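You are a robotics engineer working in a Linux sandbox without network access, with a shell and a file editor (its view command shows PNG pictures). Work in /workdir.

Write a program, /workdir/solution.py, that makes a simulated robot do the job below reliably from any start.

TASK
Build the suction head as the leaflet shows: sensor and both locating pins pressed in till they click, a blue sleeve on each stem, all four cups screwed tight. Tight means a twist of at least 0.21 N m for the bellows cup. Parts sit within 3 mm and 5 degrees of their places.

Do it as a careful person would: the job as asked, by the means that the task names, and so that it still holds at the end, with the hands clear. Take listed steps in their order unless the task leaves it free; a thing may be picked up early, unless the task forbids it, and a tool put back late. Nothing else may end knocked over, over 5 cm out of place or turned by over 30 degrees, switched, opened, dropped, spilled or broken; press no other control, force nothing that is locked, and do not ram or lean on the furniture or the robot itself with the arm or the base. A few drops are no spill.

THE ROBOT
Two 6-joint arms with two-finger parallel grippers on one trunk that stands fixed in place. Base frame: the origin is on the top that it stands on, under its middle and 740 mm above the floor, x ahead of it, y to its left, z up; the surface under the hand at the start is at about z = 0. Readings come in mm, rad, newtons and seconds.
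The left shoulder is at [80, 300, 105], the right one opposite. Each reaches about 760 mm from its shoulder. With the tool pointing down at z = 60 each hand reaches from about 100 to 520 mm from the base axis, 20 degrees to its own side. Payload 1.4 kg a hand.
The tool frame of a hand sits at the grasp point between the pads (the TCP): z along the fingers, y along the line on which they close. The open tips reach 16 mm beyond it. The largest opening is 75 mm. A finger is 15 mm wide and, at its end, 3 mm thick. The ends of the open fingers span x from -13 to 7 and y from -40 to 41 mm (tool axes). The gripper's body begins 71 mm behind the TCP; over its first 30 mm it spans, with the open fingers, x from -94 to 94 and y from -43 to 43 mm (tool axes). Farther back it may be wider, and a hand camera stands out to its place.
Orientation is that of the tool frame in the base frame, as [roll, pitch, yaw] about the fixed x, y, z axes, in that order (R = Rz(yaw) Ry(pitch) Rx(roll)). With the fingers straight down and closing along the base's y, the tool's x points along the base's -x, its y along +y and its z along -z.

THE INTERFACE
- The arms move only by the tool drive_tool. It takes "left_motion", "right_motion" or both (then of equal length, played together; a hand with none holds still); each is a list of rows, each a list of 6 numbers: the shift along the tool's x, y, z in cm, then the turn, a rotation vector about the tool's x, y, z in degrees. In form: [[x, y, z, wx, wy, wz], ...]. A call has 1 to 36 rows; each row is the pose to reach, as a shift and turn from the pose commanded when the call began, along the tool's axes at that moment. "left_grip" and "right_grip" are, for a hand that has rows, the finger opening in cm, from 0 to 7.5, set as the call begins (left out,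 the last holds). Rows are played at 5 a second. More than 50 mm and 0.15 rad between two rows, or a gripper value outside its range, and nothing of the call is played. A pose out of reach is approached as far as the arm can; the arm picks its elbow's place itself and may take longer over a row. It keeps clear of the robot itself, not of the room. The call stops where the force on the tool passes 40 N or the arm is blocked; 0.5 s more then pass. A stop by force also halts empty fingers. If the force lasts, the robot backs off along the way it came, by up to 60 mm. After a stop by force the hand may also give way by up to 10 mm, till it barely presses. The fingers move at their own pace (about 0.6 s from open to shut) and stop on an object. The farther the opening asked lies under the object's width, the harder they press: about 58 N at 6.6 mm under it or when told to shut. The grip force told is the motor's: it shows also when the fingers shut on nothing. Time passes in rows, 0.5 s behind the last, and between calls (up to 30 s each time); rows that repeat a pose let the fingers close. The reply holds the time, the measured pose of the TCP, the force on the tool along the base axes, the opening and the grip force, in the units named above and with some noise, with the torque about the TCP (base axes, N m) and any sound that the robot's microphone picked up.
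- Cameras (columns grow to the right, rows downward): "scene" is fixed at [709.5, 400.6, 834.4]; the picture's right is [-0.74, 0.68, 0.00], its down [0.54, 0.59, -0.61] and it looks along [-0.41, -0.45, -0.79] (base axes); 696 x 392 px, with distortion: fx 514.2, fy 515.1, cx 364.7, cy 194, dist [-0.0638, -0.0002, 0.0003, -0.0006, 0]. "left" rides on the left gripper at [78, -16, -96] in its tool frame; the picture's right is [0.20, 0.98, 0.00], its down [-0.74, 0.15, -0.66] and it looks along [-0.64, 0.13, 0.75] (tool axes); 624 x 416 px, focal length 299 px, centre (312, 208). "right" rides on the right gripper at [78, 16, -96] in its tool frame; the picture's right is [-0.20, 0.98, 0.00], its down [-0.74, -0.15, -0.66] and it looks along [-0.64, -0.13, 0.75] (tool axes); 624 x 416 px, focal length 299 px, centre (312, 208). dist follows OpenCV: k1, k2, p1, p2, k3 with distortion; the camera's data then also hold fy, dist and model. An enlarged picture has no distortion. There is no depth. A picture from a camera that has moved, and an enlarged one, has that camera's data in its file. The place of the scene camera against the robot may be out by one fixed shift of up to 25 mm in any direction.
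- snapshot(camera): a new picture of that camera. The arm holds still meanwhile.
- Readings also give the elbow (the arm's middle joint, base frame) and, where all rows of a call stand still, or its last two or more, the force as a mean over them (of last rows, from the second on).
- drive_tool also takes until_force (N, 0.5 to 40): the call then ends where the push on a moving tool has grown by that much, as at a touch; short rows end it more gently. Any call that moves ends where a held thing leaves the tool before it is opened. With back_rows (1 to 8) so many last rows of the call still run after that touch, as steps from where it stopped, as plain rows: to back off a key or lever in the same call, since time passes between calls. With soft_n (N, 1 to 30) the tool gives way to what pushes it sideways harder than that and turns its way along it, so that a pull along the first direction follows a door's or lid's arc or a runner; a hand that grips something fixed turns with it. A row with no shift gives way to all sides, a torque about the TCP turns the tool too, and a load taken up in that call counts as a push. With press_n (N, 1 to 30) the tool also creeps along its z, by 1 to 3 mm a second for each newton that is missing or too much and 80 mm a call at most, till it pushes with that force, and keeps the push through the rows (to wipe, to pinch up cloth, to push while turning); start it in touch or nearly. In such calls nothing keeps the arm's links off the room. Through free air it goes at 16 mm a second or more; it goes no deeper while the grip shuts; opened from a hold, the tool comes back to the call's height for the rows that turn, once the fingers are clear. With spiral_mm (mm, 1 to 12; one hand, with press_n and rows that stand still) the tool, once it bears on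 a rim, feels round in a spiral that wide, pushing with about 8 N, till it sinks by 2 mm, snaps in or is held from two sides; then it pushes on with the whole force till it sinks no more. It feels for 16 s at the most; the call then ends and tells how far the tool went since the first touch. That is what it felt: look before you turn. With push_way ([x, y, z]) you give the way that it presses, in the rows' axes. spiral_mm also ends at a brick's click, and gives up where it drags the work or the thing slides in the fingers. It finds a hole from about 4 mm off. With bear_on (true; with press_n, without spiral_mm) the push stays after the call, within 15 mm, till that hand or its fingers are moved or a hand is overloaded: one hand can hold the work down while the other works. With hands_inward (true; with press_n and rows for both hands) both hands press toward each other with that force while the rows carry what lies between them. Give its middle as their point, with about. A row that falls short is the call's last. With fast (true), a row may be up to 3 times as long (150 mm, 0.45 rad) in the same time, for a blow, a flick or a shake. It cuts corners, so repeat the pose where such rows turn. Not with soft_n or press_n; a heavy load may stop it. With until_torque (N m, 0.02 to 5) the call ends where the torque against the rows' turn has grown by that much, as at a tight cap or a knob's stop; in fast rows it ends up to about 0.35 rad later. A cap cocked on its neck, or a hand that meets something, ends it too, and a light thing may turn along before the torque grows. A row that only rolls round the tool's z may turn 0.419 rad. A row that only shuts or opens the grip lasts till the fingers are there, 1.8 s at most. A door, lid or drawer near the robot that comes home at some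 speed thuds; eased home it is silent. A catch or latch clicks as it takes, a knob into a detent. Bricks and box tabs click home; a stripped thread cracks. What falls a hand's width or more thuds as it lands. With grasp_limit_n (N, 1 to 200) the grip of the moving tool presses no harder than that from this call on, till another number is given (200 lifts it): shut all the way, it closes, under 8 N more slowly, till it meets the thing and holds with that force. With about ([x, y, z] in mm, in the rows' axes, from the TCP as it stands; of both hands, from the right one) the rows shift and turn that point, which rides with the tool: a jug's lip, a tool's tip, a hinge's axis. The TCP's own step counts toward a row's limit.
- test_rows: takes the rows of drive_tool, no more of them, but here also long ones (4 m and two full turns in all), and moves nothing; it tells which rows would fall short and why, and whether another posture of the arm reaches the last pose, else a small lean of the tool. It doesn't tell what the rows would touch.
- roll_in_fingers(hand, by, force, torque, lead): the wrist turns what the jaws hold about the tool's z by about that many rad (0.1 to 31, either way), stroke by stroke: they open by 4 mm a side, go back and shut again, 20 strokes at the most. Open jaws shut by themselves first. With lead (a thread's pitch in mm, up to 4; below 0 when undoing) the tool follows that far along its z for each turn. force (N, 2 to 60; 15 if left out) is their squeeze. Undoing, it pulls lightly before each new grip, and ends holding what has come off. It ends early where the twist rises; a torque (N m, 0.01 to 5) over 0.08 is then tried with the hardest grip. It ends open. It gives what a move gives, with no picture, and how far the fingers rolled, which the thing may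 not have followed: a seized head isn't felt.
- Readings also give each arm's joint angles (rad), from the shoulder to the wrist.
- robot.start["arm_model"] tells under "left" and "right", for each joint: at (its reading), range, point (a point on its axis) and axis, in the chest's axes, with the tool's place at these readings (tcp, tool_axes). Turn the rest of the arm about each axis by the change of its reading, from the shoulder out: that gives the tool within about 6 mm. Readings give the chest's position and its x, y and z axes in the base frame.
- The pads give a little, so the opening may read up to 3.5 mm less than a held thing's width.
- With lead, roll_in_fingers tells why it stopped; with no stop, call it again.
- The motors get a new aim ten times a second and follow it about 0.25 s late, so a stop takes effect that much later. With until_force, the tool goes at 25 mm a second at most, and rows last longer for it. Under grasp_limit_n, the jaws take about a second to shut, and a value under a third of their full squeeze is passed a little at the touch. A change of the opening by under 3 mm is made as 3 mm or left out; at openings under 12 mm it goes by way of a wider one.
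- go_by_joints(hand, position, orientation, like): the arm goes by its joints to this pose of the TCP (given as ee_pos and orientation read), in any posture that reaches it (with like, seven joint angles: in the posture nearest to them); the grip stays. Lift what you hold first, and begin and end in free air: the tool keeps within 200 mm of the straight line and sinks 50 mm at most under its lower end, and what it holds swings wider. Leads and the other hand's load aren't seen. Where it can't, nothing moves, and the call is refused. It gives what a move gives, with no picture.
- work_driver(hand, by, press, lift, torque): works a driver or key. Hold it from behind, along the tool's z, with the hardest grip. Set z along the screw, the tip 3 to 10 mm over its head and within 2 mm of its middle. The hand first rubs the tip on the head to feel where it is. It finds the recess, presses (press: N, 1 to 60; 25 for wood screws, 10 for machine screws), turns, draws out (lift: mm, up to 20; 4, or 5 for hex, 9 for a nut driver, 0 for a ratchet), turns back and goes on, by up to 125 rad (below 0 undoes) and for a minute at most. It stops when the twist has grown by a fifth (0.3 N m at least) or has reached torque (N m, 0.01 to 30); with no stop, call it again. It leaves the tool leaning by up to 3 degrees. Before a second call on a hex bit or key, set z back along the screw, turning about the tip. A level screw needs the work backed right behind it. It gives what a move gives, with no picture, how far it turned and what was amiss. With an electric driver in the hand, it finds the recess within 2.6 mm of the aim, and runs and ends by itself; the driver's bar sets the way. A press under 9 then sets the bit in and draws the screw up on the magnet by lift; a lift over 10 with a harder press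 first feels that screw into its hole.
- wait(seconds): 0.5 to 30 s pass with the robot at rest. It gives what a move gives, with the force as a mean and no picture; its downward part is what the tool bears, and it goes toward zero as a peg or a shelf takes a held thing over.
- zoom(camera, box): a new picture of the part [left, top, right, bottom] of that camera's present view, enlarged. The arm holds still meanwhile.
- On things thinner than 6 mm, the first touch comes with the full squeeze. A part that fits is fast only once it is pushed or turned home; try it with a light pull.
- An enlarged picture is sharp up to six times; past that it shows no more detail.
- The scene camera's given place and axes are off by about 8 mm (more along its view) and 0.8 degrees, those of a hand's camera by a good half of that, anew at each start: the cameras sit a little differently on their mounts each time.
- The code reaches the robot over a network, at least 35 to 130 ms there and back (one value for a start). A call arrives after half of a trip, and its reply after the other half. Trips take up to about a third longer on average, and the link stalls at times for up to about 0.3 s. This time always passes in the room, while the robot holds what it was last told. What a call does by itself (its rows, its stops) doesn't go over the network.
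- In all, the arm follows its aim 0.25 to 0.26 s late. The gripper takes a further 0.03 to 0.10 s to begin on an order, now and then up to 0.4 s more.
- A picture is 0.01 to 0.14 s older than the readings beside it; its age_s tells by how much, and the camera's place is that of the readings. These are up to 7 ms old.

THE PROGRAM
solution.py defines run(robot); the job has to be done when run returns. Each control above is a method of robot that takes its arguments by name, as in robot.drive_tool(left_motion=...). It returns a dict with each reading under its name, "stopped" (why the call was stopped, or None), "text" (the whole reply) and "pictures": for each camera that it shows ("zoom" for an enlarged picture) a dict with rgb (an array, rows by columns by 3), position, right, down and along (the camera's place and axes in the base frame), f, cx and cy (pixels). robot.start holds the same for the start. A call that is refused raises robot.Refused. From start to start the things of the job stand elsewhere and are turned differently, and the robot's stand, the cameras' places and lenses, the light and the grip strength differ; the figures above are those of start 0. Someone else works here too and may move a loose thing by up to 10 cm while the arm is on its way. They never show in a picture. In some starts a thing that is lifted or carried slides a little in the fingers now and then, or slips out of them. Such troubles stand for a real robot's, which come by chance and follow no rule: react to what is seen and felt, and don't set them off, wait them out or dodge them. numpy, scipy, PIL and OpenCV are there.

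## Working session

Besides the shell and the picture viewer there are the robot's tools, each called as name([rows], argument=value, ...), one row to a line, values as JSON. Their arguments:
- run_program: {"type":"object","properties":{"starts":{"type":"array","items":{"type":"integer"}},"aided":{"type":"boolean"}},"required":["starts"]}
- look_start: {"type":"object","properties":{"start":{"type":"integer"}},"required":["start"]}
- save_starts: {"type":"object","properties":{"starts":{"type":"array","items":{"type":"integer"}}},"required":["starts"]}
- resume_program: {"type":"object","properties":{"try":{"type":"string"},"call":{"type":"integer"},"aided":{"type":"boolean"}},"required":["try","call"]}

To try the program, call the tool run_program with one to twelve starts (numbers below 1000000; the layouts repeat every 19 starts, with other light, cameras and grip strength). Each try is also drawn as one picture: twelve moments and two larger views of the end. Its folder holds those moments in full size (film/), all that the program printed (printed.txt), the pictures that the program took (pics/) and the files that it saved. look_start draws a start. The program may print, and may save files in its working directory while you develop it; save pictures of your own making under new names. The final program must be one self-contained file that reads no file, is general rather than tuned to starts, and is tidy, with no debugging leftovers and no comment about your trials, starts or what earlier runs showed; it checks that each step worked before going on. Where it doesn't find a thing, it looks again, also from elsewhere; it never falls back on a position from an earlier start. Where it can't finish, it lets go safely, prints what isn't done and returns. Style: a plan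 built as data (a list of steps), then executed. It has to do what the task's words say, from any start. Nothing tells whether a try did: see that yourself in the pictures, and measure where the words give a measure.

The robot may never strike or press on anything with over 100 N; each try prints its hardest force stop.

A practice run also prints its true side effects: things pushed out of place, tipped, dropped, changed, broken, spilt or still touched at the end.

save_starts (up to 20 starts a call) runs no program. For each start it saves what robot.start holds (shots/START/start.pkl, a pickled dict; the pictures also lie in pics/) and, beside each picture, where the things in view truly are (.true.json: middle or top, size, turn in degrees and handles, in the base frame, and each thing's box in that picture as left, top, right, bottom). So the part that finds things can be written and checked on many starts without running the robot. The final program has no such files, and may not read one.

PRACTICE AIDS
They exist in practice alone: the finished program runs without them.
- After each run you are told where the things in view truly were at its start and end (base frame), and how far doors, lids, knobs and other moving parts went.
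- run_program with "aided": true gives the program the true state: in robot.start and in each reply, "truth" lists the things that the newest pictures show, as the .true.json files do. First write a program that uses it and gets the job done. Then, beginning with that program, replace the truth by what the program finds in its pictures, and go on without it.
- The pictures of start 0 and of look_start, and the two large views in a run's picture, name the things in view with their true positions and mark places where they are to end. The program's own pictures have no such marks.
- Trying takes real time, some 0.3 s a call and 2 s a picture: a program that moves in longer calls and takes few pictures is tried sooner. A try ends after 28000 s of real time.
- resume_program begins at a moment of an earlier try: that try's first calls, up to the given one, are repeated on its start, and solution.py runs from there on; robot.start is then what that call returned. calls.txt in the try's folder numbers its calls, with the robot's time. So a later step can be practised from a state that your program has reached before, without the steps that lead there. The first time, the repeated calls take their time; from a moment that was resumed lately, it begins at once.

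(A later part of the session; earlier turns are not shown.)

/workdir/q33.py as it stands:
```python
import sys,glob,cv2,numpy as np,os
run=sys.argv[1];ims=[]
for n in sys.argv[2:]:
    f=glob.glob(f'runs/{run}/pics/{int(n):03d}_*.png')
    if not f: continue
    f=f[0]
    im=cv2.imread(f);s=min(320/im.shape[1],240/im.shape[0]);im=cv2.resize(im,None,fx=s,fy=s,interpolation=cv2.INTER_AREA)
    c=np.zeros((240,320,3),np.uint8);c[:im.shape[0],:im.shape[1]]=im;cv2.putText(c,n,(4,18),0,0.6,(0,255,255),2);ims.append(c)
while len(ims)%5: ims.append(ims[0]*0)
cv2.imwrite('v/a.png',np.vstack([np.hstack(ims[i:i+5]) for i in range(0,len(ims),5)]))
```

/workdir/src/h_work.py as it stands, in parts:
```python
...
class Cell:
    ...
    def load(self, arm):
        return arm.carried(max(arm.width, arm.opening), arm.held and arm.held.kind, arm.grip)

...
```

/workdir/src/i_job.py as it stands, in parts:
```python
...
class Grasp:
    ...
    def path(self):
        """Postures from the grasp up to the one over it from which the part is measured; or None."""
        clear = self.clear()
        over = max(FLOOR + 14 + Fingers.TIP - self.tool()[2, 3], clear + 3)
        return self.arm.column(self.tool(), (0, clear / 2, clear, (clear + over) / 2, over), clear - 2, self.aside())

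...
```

run_program(starts=[516,517,518,519,520,521,522,523,524,525,526,527])

```text
start 516: the program ran to its end; ended at 1381 s after 710 calls; force stops 0; side effects: none; picture: runs/071_start516/film.png
truly, at the start (base frame, mm): spacer sleeve middle [232.0, 283.0, 11.0], turned -150.0 degrees; spacer sleeve middle [436.0, 216.0, 11.0], turned -102.0 degrees; spacer sleeve middle [79.0, -10.0, 11.0], turned -109.0 degrees; bellows cup middle [309.0, 311.0, 19.0], turned 148.0 degrees; bellows cup middle [454.0, 311.0, 19.0], turned 109.0 degrees; bellows cup middle [60.0, -147.0, 19.0], turned 116.0 degrees; bellows cup middle [93.0, -92.0, 19.0], turned 131.0 degrees; locating pin middle [298.0, -79.0, 37.0], turned 125.0 degrees; locating pin middle [208.0, -142.0, 37.0], turned 125.0 degrees; part sensor middle [253.0, -111.0, 36.0], turned 125.0 degrees; pin holder middle [253.0, -111.0, 10.0], turned -145.0 degrees; leaflet middle [578.0, 48.0, 133.0], turned -123.0 degrees
truly, at the end (base frame, mm): spacer sleeve middle [376.0, 87.0, 69.0], turned -78.0 degrees; spacer sleeve middle [325.0, 138.0, 69.0], turned -133.0 degrees; spacer sleeve middle [229.0, 43.0, 69.0], turned 84.0 degrees; spacer sleeve middle [280.0, -8.0, 69.0], turned -83.0 degrees; bellows cup middle [376.0, 88.0, 98.0], turned -162.0 degrees; bellows cup middle [325.0, 139.0, 98.0], turned 174.0 degrees; bellows cup middle [280.0, -8.0, 98.0], turned -136.0 degrees; bellows cup middle [229.0, 42.0, 98.0], turned 95.0 degrees; locating pin middle [273.0, 95.0, 75.0], turned 172.0 degrees; locating pin middle [332.0, 35.0, 75.0], turned 159.0 degrees; part sensor middle [303.0, 65.0, 74.0], turned 47.0 degrees; pin holder middle [252.0, -110.0, 10.0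], turned -145.0 degrees
Trying again to slide sleeve 2 on: the sleeve is not as it was.
The suction head is built.

start 517: the program ran to its end; ended at 1469 s after 776 calls; force stops 0; side effects: none; picture: runs/071_start517/film.png
truly, at the start (base frame, mm): spacer sleeve middle [307.0, 236.0, 11.0], turned -95.0 degrees; spacer sleeve middle [338.0, 291.0, 11.0], turned -123.0 degrees; spacer sleeve middle [105.0, -21.0, 11.0], turned -86.0 degrees; spacer sleeve middle [235.0, 20.0, 11.0], turned -50.0 degrees; bellows cup middle [251.0, 243.0, 19.0], turned 142.0 degrees; bellows cup middle [426.0, 267.0, 19.0], turned -165.0 degrees; bellows cup middle [294.0, -210.0, 19.0], turned -169.0 degrees; bellows cup middle [212.0, -161.0, 19.0], turned -148.0 degrees; locating pin middle [430.0, -124.0, 37.0], turned 150.0 degrees; locating pin middle [374.0, -219.0, 37.0], turned 150.0 degrees; part sensor middle [402.0, -171.0, 36.0], turned 150.0 degrees; pin holder middle [402.0, -171.0, 10.0], turned -120.0 degrees; leaflet middle [566.0, 223.0, 133.0], turned -90.0 degrees
truly, at the end (base frame, mm): spacer sleeve middle [354.0, 42.0, 69.0], turned 49.0 degrees; spacer sleeve middle [354.0, 178.0, 69.0], turned 175.0 degrees; spacer sleeve middle [282.0, 179.0, 69.0], turned -6.0 degrees; spacer sleeve middle [282.0, 42.0, 69.0], turned 61.0 degrees; bellows cup middle [354.0, 178.0, 98.0], turned 146.0 degrees; bellows cup middle [282.0, 42.0, 98.0], turned 87.0 degrees; bellows cup middle [354.0, 42.0, 98.0], turned -77.0 degrees; bellows cup middle [282.0, 178.0, 98.0], turned -108.0 degrees; locating pin middle [360.0, 110.0, 75.0], turned 139.0 degrees; locating pin middle [276.0, 110.0, 75.0], turned 169.0 degrees;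 part sensor middle [318.0, 110.0, 74.0], turned -175.0 degrees; pin holder middle [402.0, -171.0, 10.0], turned -120.0 degrees; leaflet middle [566.0, 223.0, 133.0], turned -90.0 degrees
Trying again to press the sensor in: the way to the sensor's place is not free.
The suction head is built.

start 518: the program ran to its end; ended at 1380 s after 714 calls; force stops 0; side effects: none; picture: runs/071_start518/film.png
truly, at the start (base frame, mm): spacer sleeve middle [115.0, -125.0, 11.0], turned -23.0 degrees; spacer sleeve middle [371.0, -52.0, 11.0], turned -48.0 degrees; spacer sleeve middle [320.0, -431.0, 11.0], turned -51.0 degrees; spacer sleeve middle [441.0, -274.0, 11.0], turned -60.0 degrees; bellows cup middle [52.0, -77.0, 19.0], turned -101.0 degrees; bellows cup middle [311.0, 4.0, 19.0], turned -140.0 degrees; bellows cup middle [381.0, -412.0, 19.0], turned -113.0 degrees; bellows cup middle [474.0, -448.0, 19.0], turned -168.0 degrees; locating pin middle [553.0, -276.0, 37.0], turned -149.0 degrees; locating pin middle [609.0, -371.0, 37.0], turned -149.0 degrees; part sensor middle [581.0, -324.0, 36.0], turned -149.0 degrees; leaflet middle [548.0, -19.0, 133.0], turned -44.0 degrees
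truly, at the end (base frame, mm): spacer sleeve middle [286.0, -169.0, 69.0], turned -42.0 degrees; spacer sleeve middle [382.0, -265.0, 69.0], turned -20.0 degrees; spacer sleeve middle [337.0, -119.0, 69.0], turned 86.0 degrees; spacer sleeve middle [433.0, -215.0, 69.0], turned -70.0 degrees; bellows cup middle [382.0, -266.0, 98.0], turned -83.0 degrees; bellows cup middle [433.0, -215.0, 98.0], turned -56.0 degrees; bellows cup middle [286.0, -170.0, 98.0], turned 30.0 degrees; bellows cup middle [337.0, -119.0, 98.0], turned 24.0 degrees; locating pin middle [329.0, -222.0, 75.0], turned -125.0 degrees; locating pin middle [388.0, -163.0, 75.0], turned -108.0 degrees; part sensor middle [359.0, -192.0, 74.0], turned -89.0 degrees; leaflet middle [548.0, -19.0, 133.0], turned -44.0 degrees; pin holder middle [581.0, -324.0, 10.0], turned -59.0 degrees
The suction head is built.

start 519: the program ran to its end; ended at 1335 s after 674 calls; force stops 0; side effects: none; picture: runs/071_start519/film.png
truly, at the start (base frame, mm): spacer sleeve middle [273.0, -99.0, 11.0], turned -34.0 degrees; spacer sleeve middle [360.0, -63.0, 11.0], turned -21.0 degrees; spacer sleeve middle [377.0, -381.0, 11.0], turned -45.0 degrees; spacer sleeve middle [445.0, -405.0, 11.0], turned -19.0 degrees; bellows cup middle [70.0, -73.0, 19.0], turned -151.0 degrees; bellows cup middle [463.0, -456.0, 19.0], turned -140.0 degrees; bellows cup middle [525.0, -422.0, 19.0], turned -144.0 degrees; locating pin middle [520.0, -202.0, 37.0], turned -134.0 degrees; locating pin middle [599.0, -279.0, 37.0], turned -134.0 degrees; part sensor middle [559.0, -241.0, 36.0], turned -134.0 degrees; pin holder middle [559.0, -241.0, 10.0], turned -44.0 degrees; leaflet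 middle [503.0, 33.0, 133.0], turned -47.0 degrees
truly, at the end (base frame, mm): spacer sleeve middle [433.0, -215.0, 69.0], turned 113.0 degrees; spacer sleeve middle [381.0, -266.0, 69.0], turned -101.0 degrees; spacer sleeve middle [286.0, -170.0, 69.0], turned 16.0 degrees; spacer sleeve middle [337.0, -119.0, 69.0], turned -36.0 degrees; bellows cup middle [286.0, -170.0, 98.0], turned -32.0 degrees; bellows cup middle [382.0, -266.0, 98.0], turned -133.0 degrees; bellows cup middle [337.0, -119.0, 98.0], turned 59.0 degrees; bellows cup middle [433.0, -215.0, 98.0], turned -70.0 degrees; locating pin middle [329.0, -222.0, 75.0], turned -3.0 degrees; locating pin middle [389.0, -162.0, 75.0], turned 145.0 degrees; part sensor middle [359.0, -192.0, 74.0], turned -93.0 degrees; leaflet middle [503.0, 33.0, 133.0], turned -47.0 degrees
The suction head is built.

start 520: the program ran to its end; ended at 1494 s after 825 calls; force stops 0; side effects: none; picture: runs/071_start520/film.png
truly, at the start (base frame, mm): spacer sleeve middle [201.0, -129.0, 11.0], turned -42.0 degrees; spacer sleeve middle [139.0, -178.0, 11.0], turned -29.0 degrees; spacer sleeve middle [314.0, -334.0, 11.0], turned -45.0 degrees; spacer sleeve middle [456.0, -367.0, 11.0], turned -17.0 degrees; bellows cup middle [211.0, 18.0, 19.0], turned -136.0 degrees; bellows cup middle [91.0, -41.0, 19.0], turned -154.0 degrees; bellows cup middle [367.0, -420.0, 19.0], turned -138.0 degrees; bellows cup middle [517.0, -451.0, 19.0], turned -105.0 degrees; locating pin middle [485.0, -225.0, 37.0], turned -139.0 degrees; locating pin middle [557.0, -308.0, 37.0], turned -139.0 degrees; part sensor middle [521.0, -266.0, 36.0], turned -139.0 degrees; leaflet middle [502.0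, 9.0, 133.0], turned -36.0 degrees
truly, at the end (base frame, mm): spacer sleeve middle [336.0, -118.0, 69.0], turned -90.0 degrees; spacer sleeve middle [382.0, -266.0, 69.0], turned -56.0 degrees; spacer sleeve middle [433.0, -215.0, 69.0], turned -45.0 degrees; spacer sleeve middle [285.0, -169.0, 69.0], turned 34.0 degrees; bellows cup middle [337.0, -119.0, 98.0], turned -68.0 degrees; bellows cup middle [433.0, -215.0, 98.0], turned 134.0 degrees; bellows cup middle [286.0, -170.0, 98.0], turned 12.0 degrees; bellows cup middle [382.0, -266.0, 98.0], turned -141.0 degrees; locating pin middle [389.0, -163.0, 75.0], turned -63.0 degrees; locating pin middle [329.0, -222.0, 75.0], turned -132.0 degrees; part sensor middle [359.0, -192.0, 74.0], turned 1.0 degrees; leaflet middle [502.0, 9.0, 133.0], turned -36.0 degrees; pin holder middle [521.0, -266.0, 10.0], turned -49.0 degrees
Trying again to press locating pin 1 in: the hand does not come to rest over the locating pin.
Trying again to screw cup 2 tight: the cup is not as it was.
The suction head is built.

start 521: the program ran to its end; ended at 1326 s after 673 calls; force stops 0; side effects: none; picture: runs/071_start521/film.png
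truly, at the start (base frame, mm): spacer sleeve middle [251.0, -24.0, 11.0], turned -82.0 degrees; spacer sleeve middle [319.0, -12.0, 11.0], turned -61.0 degrees; spacer sleeve middle [376.0, -442.0, 11.0], turned -26.0 degrees; spacer sleeve middle [398.0, -361.0, 11.0], turned -8.0 degrees; bellows cup middle [127.0, -66.0, 19.0], turned -119.0 degrees; bellows cup middle [158.0, -196.0, 19.0], turned -109.0 degrees; bellows cup middle [425.0, -483.0, 19.0], turned -104.0 degrees; bellows cup middle [570.0, -387.0, 19.0], turned -152.0 degrees; locating pin middle [487.0, -178.0, 37.0], turned -151.0 degrees; locating pin middle [540.0, -274.0, 37.0], turned -151.0 degrees; part sensor middle [513.0, -226.0, 36.0], turned -151.0 degrees; leaflet middle [560.0, 0.0, 133.0], turned -46.0 degrees
truly, at the end (base frame, mm): spacer sleeve middle [336.0, -118.0, 69.0], turned -102.0 degrees; spacer sleeve middle [382.0, -265.0, 69.0], turned -155.0 degrees; spacer sleeve middle [433.0, -214.0, 69.0], turned -137.0 degrees; spacer sleeve middle [285.0, -169.0, 69.0], turned 42.0 degrees; bellows cup middle [286.0, -170.0, 98.0], turned -68.0 degrees; bellows cup middle [382.0, -266.0, 98.0], turned -103.0 degrees; bellows cup middle [337.0, -119.0, 98.0], turned 52.0 degrees; bellows cup middle [433.0, -215.0, 98.0], turned -65.0 degrees; locating pin middle [330.0, -222.0, 75.0], turned 22.0 degrees; locating pin middle [389.0, -163.0, 75.0], turned -8.0 degrees; part sensor middle [359.0, -192.0, 74.0], turned 116.0 degrees; pin holder middle [513.0, -226.0, 10.0], turned -61.0 degrees; leaflet middle [560.0, 0.0, 133.0], turned -46.0 degrees
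The suction head is built.

start 522: the program ran to its end; ended at 1523 s after 763 calls; force stops 0; side effects: none; picture: runs/071_start522/film.png
truly, at the start (base frame, mm): spacer sleeve middle [226.0, -154.0, 11.0], turned -63.0 degrees; spacer sleeve middle [322.0, -45.0, 11.0], turned -62.0 degrees; spacer sleeve middle [417.0, -380.0, 11.0], turned -83.0 degrees; bellows cup middle [247.0, -29.0, 19.0], turned -117.0 degrees; bellows cup middle [128.0, 9.0, 19.0], turned -170.0 degrees; bellows cup middle [456.0, -435.0, 19.0], turned -163.0 degrees; bellows cup middle [553.0, -417.0, 19.0], turned -129.0 degrees; locating pin middle [509.0, -256.0, 37.0], turned -140.0 degrees; locating pin middle [580.0, -340.0, 37.0], turned -140.0 degrees; part sensor middle [544.0, -298.0, 36.0], turned -140.0 degrees; leaflet middle [586.0, -51.0, 133.0], turned -41.0 degrees
truly, at the end (base frame, mm): spacer sleeve middle [381.0, -266.0, 69.0], turned 172.0 degrees; spacer sleeve middle [336.0, -118.0, 69.0], turned -116.0 degrees; spacer sleeve middle [432.0, -214.0, 69.0], turned -57.0 degrees; spacer sleeve middle [286.0, -169.0, 69.0], turned -71.0 degrees; bellows cup middle [337.0, -119.0, 98.0], turned -52.0 degrees; bellows cup middle [286.0, -170.0, 98.0], turned -121.0 degrees; bellows cup middle [382.0, -266.0, 98.0], turned -103.0 degrees; bellows cup middle [433.0, -215.0, 98.0], turned -47.0 degrees; locating pin middle [329.0, -222.0, 75.0], turned -150.0 degrees; locating pin middle [389.0, -163.0, 75.0], turned -110.0 degrees; part sensor middle [359.0, -192.0, 74.0], turned -89.0 degrees; pin holder middle [544.0, -298.0, 10.0], turned -50.0 degrees
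The suction head is built.

start 523: the program ran to its end; ended at 1355 s after 639 calls; force stops 0; side effects: none; picture: runs/071_start523/film.png
truly, at the start (base frame, mm): spacer sleeve middle [165.0, -223.0, 11.0], turned -25.0 degrees; spacer sleeve middle [251.0, -133.0, 11.0], turned -75.0 degrees; spacer sleeve middle [312.0, -317.0, 11.0], turned -71.0 degrees; spacer sleeve middle [430.0, -352.0, 11.0], turned -41.0 degrees; bellows cup middle [136.0, -69.0, 19.0], turned -113.0 degrees; bellows cup middle [69.0, -83.0, 19.0], turned -149.0 degrees; bellows cup middle [508.0, -450.0, 19.0], turned -113.0 degrees; bellows cup middle [572.0, -415.0, 19.0], turned -135.0 degrees; locating pin middle [509.0, -213.0, 37.0], turned -148.0 degrees; locating pin middle [567.0, -306.0, 37.0], turned -148.0 degrees; part sensor middle [538.0, -259.0, 36.0], turned -148.0 degrees; leaflet middle [535.0, 23.0, 133.0], turned -45.0 degrees
truly, at the end (base frame, mm): spacer sleeve middle [432.0, -215.0, 69.0], turned -66.0 degrees; spacer sleeve middle [382.0, -265.0, 69.0], turned 32.0 degrees; spacer sleeve middle [336.0, -119.0, 69.0], turned 47.0 degrees; spacer sleeve middle [285.0, -169.0, 69.0], turned 20.0 degrees; bellows cup middle [286.0, -170.0, 98.0], turned -62.0 degrees; bellows cup middle [337.0, -119.0, 98.0], turned -46.0 degrees; bellows cup middle [382.0, -266.0, 98.0], turned 30.0 degrees; bellows cup middle [433.0, -215.0, 98.0], turned -55.0 degrees; locating pin middle [330.0, -222.0, 75.0], turned -152.0 degrees; locating pin middle [389.0, -163.0, 75.0], turned -160.0 degrees; part sensor middle [359.0, -192.0, 74.0], turned -141.0 degrees; leaflet middle [535.0, 23.0, 133.0], turned -45.0 degrees; pin holder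 middle [537.0, -259.0, 10.0], turned -58.0 degrees
Trying again to press the sensor in: the way to the sensor's place is not free.
The locating pin has slid by 3 mm in the fingers.
Trying again to slide sleeve 3 on: the sleeve is no longer under the fingers.
The cup has slid by 3 mm in the fingers.
The suction head is built.

start 524: the program ran to its end; ended at 1298 s after 657 calls; force stops 0; side effects: none; picture: runs/071_start524/film.png
truly, at the start (base frame, mm): spacer sleeve middle [149.0, -120.0, 11.0], turned -73.0 degrees; spacer sleeve middle [307.0, -35.0, 11.0], turned -55.0 degrees; spacer sleeve middle [302.0, -394.0, 11.0], turned -73.0 degrees; spacer sleeve middle [342.0, -326.0, 11.0], turned -33.0 degrees; bellows cup middle [49.0, -129.0, 19.0], turned -123.0 degrees; bellows cup middle [114.0, -9.0, 19.0], turned -171.0 degrees; bellows cup middle [359.0, -447.0, 19.0], turned -147.0 degrees; bellows cup middle [530.0, -407.0, 19.0], turned -152.0 degrees; locating pin middle [489.0, -251.0, 37.0], turned -129.0 degrees; locating pin middle [574.0, -320.0, 37.0], turned -129.0 degrees; part sensor middle [531.0, -286.0, 36.0], turned -129.0 degrees; leaflet middle [558.0, -62.0, 133.0], turned -42.0 degrees
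truly, at the end (base frame, mm): spacer sleeve middle [286.0, -170.0, 69.0], turned -96.0 degrees; spacer sleeve middle [382.0, -265.0, 69.0], turned -163.0 degrees; spacer sleeve middle [337.0, -119.0, 69.0], turned -63.0 degrees; spacer sleeve middle [432.0, -214.0, 69.0], turned -14.0 degrees; bellows cup middle [382.0, -266.0, 98.0], turned -138.0 degrees; bellows cup middle [337.0, -119.0, 98.0], turned -103.0 degrees; bellows cup middle [286.0, -170.0, 98.0], turned 3.0 degrees; bellows cup middle [433.0, -215.0, 98.0], turned 11.0 degrees; locating pin middle [330.0, -222.0, 75.0], turned 89.0 degrees; locating pin middle [389.0, -163.0, 75.0], turned -139.0 degrees; part sensor middle [359.0, -192.0, 74.0], turned 1.0 degrees; pin holder middle [531.0, -286.0, 10.0], turned -39.0 degrees
The suction head is built.

start 525: the program ran to its end; ended at 1272 s after 665 calls; force stops 0; side effects: none; picture: runs/071_start525/film.png
truly, at the start (base frame, mm): spacer sleeve middle [148.0, -184.0, 11.0], turned -84.0 degrees; spacer sleeve middle [292.0, -149.0, 11.0], turned -114.0 degrees; spacer sleeve middle [306.0, -356.0, 11.0], turned -84.0 degrees; spacer sleeve middle [351.0, -433.0, 11.0], turned -85.0 degrees; bellows cup middle [169.0, 5.0, 19.0], turned -170.0 degrees; bellows cup middle [372.0, 12.0, 19.0], turned 145.0 degrees; bellows cup middle [169.0, -429.0, 19.0], turned -162.0 degrees; bellows cup middle [259.0, -529.0, 19.0], turned 143.0 degrees; locating pin middle [472.0, -465.0, 37.0], turned 164.0 degrees; locating pin middle [440.0, -571.0, 37.0], turned 164.0 degrees; part sensor middle [456.0, -518.0, 36.0], turned 164.0 degrees; pin holder middle [456.0, -518.0, 10.0], turned -106.0 degrees
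truly, at the end (base frame, mm): spacer sleeve middle [404.0, -172.0, 69.0], turned 7.0 degrees; spacer sleeve middle [404.0, -309.0, 69.0], turned 51.0 degrees; spacer sleeve middle [332.0, -308.0, 69.0], turned 27.0 degrees; spacer sleeve middle [332.0, -172.0, 69.0], turned -31.0 degrees; bellows cup middle [332.0, -172.0, 98.0], turned -128.0 degrees; bellows cup middle [404.0, -172.0, 98.0], turned -176.0 degrees; bellows cup middle [404.0, -308.0, 98.0], turned -107.0 degrees; bellows cup middle [332.0, -308.0, 98.0], turned -169.0 degrees; locating pin middle [326.0, -240.0, 75.0], turned 63.0 degrees; locating pin middle [410.0, -240.0, 75.0], turned -172.0 degrees; part sensor middle [368.0, -240.0, 74.0], turned -165.0 degrees; pin holder middle [455.0, -518.0, 10.0], turned -106.0 degrees
The suction head is built.

start 526: the program ran to its end; ended at 1369 s after 687 calls; force stops 0; side effects: none; picture: runs/071_start526/film.png
truly, at the start (base frame, mm): spacer sleeve middle [201.0, -177.0, 11.0], turned -70.0 degrees; spacer sleeve middle [249.0, -192.0, 11.0], turned -12.0 degrees; spacer sleeve middle [308.0, -381.0, 11.0], turned -26.0 degrees; spacer sleeve middle [500.0, -329.0, 11.0], turned -42.0 degrees; bellows cup middle [151.0, -199.0, 19.0], turned -117.0 degrees; bellows cup middle [120.0, -88.0, 19.0], turned -133.0 degrees; bellows cup middle [460.0, -494.0, 19.0], turned -172.0 degrees; bellows cup middle [543.0, -447.0, 19.0], turned -140.0 degrees; locating pin middle [581.0, -270.0, 37.0], turned -131.0 degrees; locating pin middle [664.0, -342.0, 37.0], turned -131.0 degrees; part sensor middle [623.0, -306.0, 36.0], turned -131.0 degrees; leaflet middle [433.0, -17.0, 133.0], turned -32.0 degrees
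truly, at the end (base frame, mm): spacer sleeve middle [432.0, -215.0, 69.0], turned 2.0 degrees; bellows cup middle [337.0, -119.0, 98.0], turned -80.0 degrees; bellows cup middle [286.0, -170.0, 98.0], turned -82.0 degrees; bellows cup middle [382.0, -266.0, 98.0], turned 143.0 degrees; bellows cup middle [433.0, -215.0, 98.0], turned -54.0 degrees; locating pin middle [330.0, -222.0, 75.0], turned -90.0 degrees; locating pin middle [389.0, -163.0, 75.0], turned -171.0 degrees; part sensor middle [359.0, -192.0, 74.0], turned -104.0 degrees; leaflet middle [433.0, -17.0, 133.0], turned -32.0 degrees
The suction head is built.

start 527: the program ran to its end; ended at 1326 s after 649 calls; force stops 0; side effects: none; picture: runs/071_start527/film.png
truly, at the start (base frame, mm): spacer sleeve middle [263.0, -201.0, 11.0], turned -44.0 degrees; spacer sleeve middle [161.0, -112.0, 11.0], turned -76.0 degrees; spacer sleeve middle [373.0, -405.0, 11.0], turned -69.0 degrees; spacer sleeve middle [435.0, -376.0, 11.0], turned -76.0 degrees; bellows cup middle [84.0, -90.0, 19.0], turned -157.0 degrees; bellows cup middle [252.0, -8.0, 19.0], turned -168.0 degrees; bellows cup middle [361.0, -497.0, 19.0], turned -100.0 degrees; bellows cup middle [456.0, -445.0, 19.0], turned -153.0 degrees; locating pin middle [475.0, -221.0, 37.0], turned -104.0 degrees; locating pin middle [581.0, -248.0, 37.0], turned -104.0 degrees; part sensor middle [528.0, -234.0, 36.0], turned -104.0 degrees; pin holder middle [528.0, -234.0, 10.0], turned -14.0 degrees; leaflet middle [535.0, 19.0, 133.0], turned -43.0 degrees
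truly, at the end (base frame, mm): spacer sleeve middle [433.0, -215.0, 69.0], turned -22.0 degrees; spacer sleeve middle [285.0, -169.0, 69.0], turned -96.0 degrees; spacer sleeve middle [382.0, -266.0, 69.0], turned -90.0 degrees; spacer sleeve middle [336.0, -118.0, 69.0], turned -36.0 degrees; bellows cup middle [433.0, -215.0, 98.0], turned -156.0 degrees; bellows cup middle [286.0, -170.0, 98.0], turned -100.0 degrees; bellows cup middle [382.0, -266.0, 98.0], turned -39.0 degrees; bellows cup middle [337.0, -119.0, 98.0], turned -1.0 degrees; locating pin middle [330.0, -222.0, 75.0], turned 153.0 degrees; locating pin middle [389.0, -163.0, 75.0], turned -75.0 degrees; part sensor middle [359.0, -192.0, 74.0], turned 33.0 degrees; leaflet middle [535.0, 19.0, 133.0], turned -43.0 degrees; pin holder middle [528.0, -234.0, 10.0], turned -14.0 degrees
The cup has slid by 4 mm in the fingers.
The suction head is built.
```

```bash
cd /workdir; python - <<'E'
import glob,os,cv2,json,numpy as np
def files(run): return sorted(glob.glob(f'runs/{run}/pics/*.png'),key=lambda f:int(os.path.basename(f).split('_')[0]))
def tile(f,tag):
    im=cv2.resize(cv2.imread(f),(312,208),interpolation=cv2.INTER_AREA);cv2.putText(im,f'{tag} {os.path.basename(f)[:-4]}',(4,18),0,0.55,(0,255,255),2);return im
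fs=files('071_start526');idx=[int(os.path.basename(f).split('_')[0]) for f in fs]
picks=[fs[i+1] for i in range(1,len(fs)-1) if idx[i]-idx[i-1]>24 and 'zoom' in fs[i+1]][-4:]
cv2.imwrite('v/b.png',np.hstack([tile(f,526) for f in picks]))
for run in ('070_start513','071_start523'):
    print(run)
    fs=[f for f in files(run) if 'zoom' not in f]
    out=[]
    for f in fs:
        n=int(os.path.basename(f).split('_')[0]);p=np.round(json.load(open(f[:-4]+'.json'))['position']).astype(int)
        if (run.endswith('513') and n>600) or (run.endswith('523') and 170<n<330): out.append(f"{n}{'S' if 'scene' in f else p.tolist()}".replace(' ',''))
    print(' '.join(out))
E
```

```text
070_start513
643[256,-101,238] 645S 647[498,-21,93] 653[499,-30,61] 657[497,-27,65] 661S 664[523,-96,98] 670[525,-102,65] 674[526,-95,66] 682[354,-212,151] 686[354,-212,147] 695[220,-138,235] 756[212,-116,233]
071_start523
181S 183[361,-322,189] 190[360,-324,143] 194[359,-325,144] 198[359,-322,140] 205[217,-210,237] 209[219,-210,212] 219[223,-208,203] 221S 223[283,-243,186] 229[279,-243,137] 236[295,-184,240] 240[296,-185,213] 250[298,-185,204] 252S 254[97,-190,187] 260[96,-190,139] 265[96,-189,140] 269S 273[298,-162,200] 279[296,-163,155] 287[391,-211,253] 292[390,-210,224] 296[391,-210,223] 306[394,-208,215] 308S 310[135,-184,213] 316[132,-184,162] 320[134,-184,162] 327[455,-186,254]
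```

View /workdir/v/b.png

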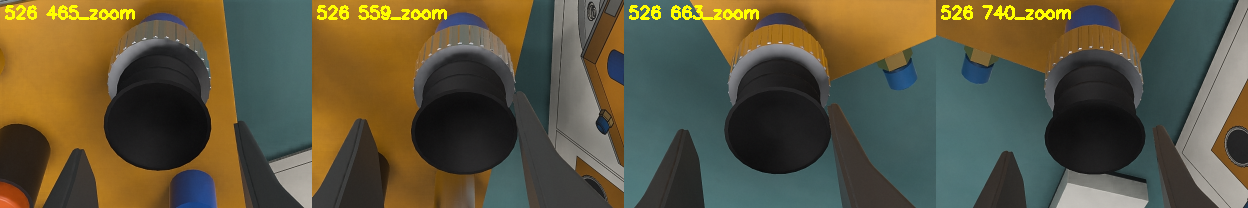

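```bash
cd /workdir && python q33.py 070_start513 647 653 657 664 670 && cp v/a.png v/c.png && python q33.py 071_start523 254 260 265 273 279 && python -c "
import cv2,numpy as np
cv2.imwrite('v/b.png',np.vstack([cv2.imread('v/c.png')[:214],cv2.imread('v/a.png')[:214]]))"; cmp solution.py final_070.py && echo same
```

```text
same
```

View /workdir/v/b.png

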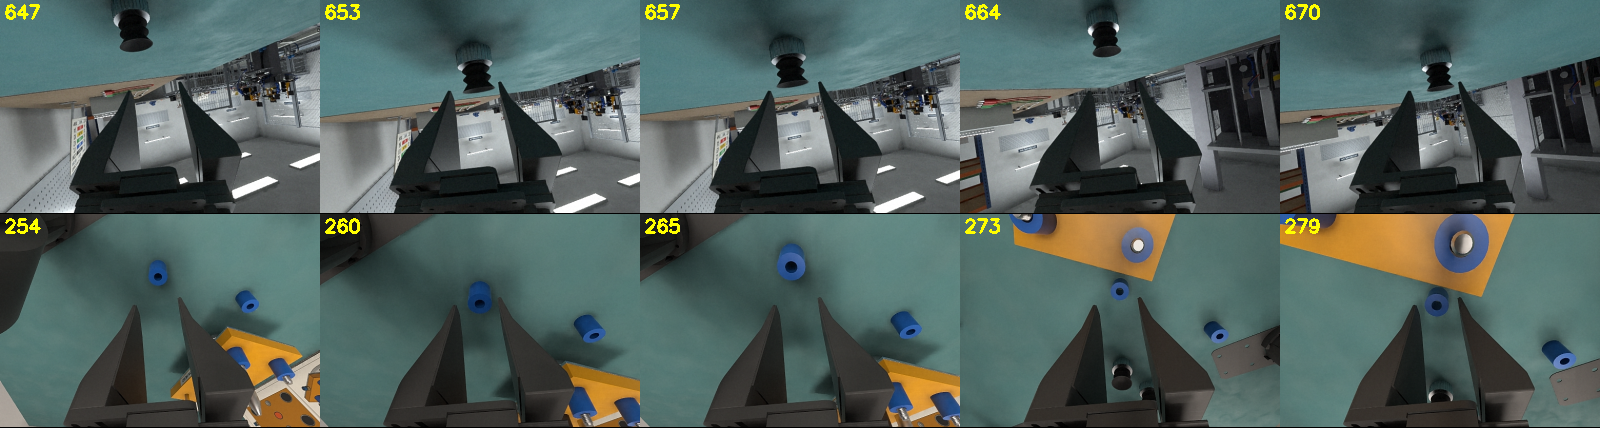

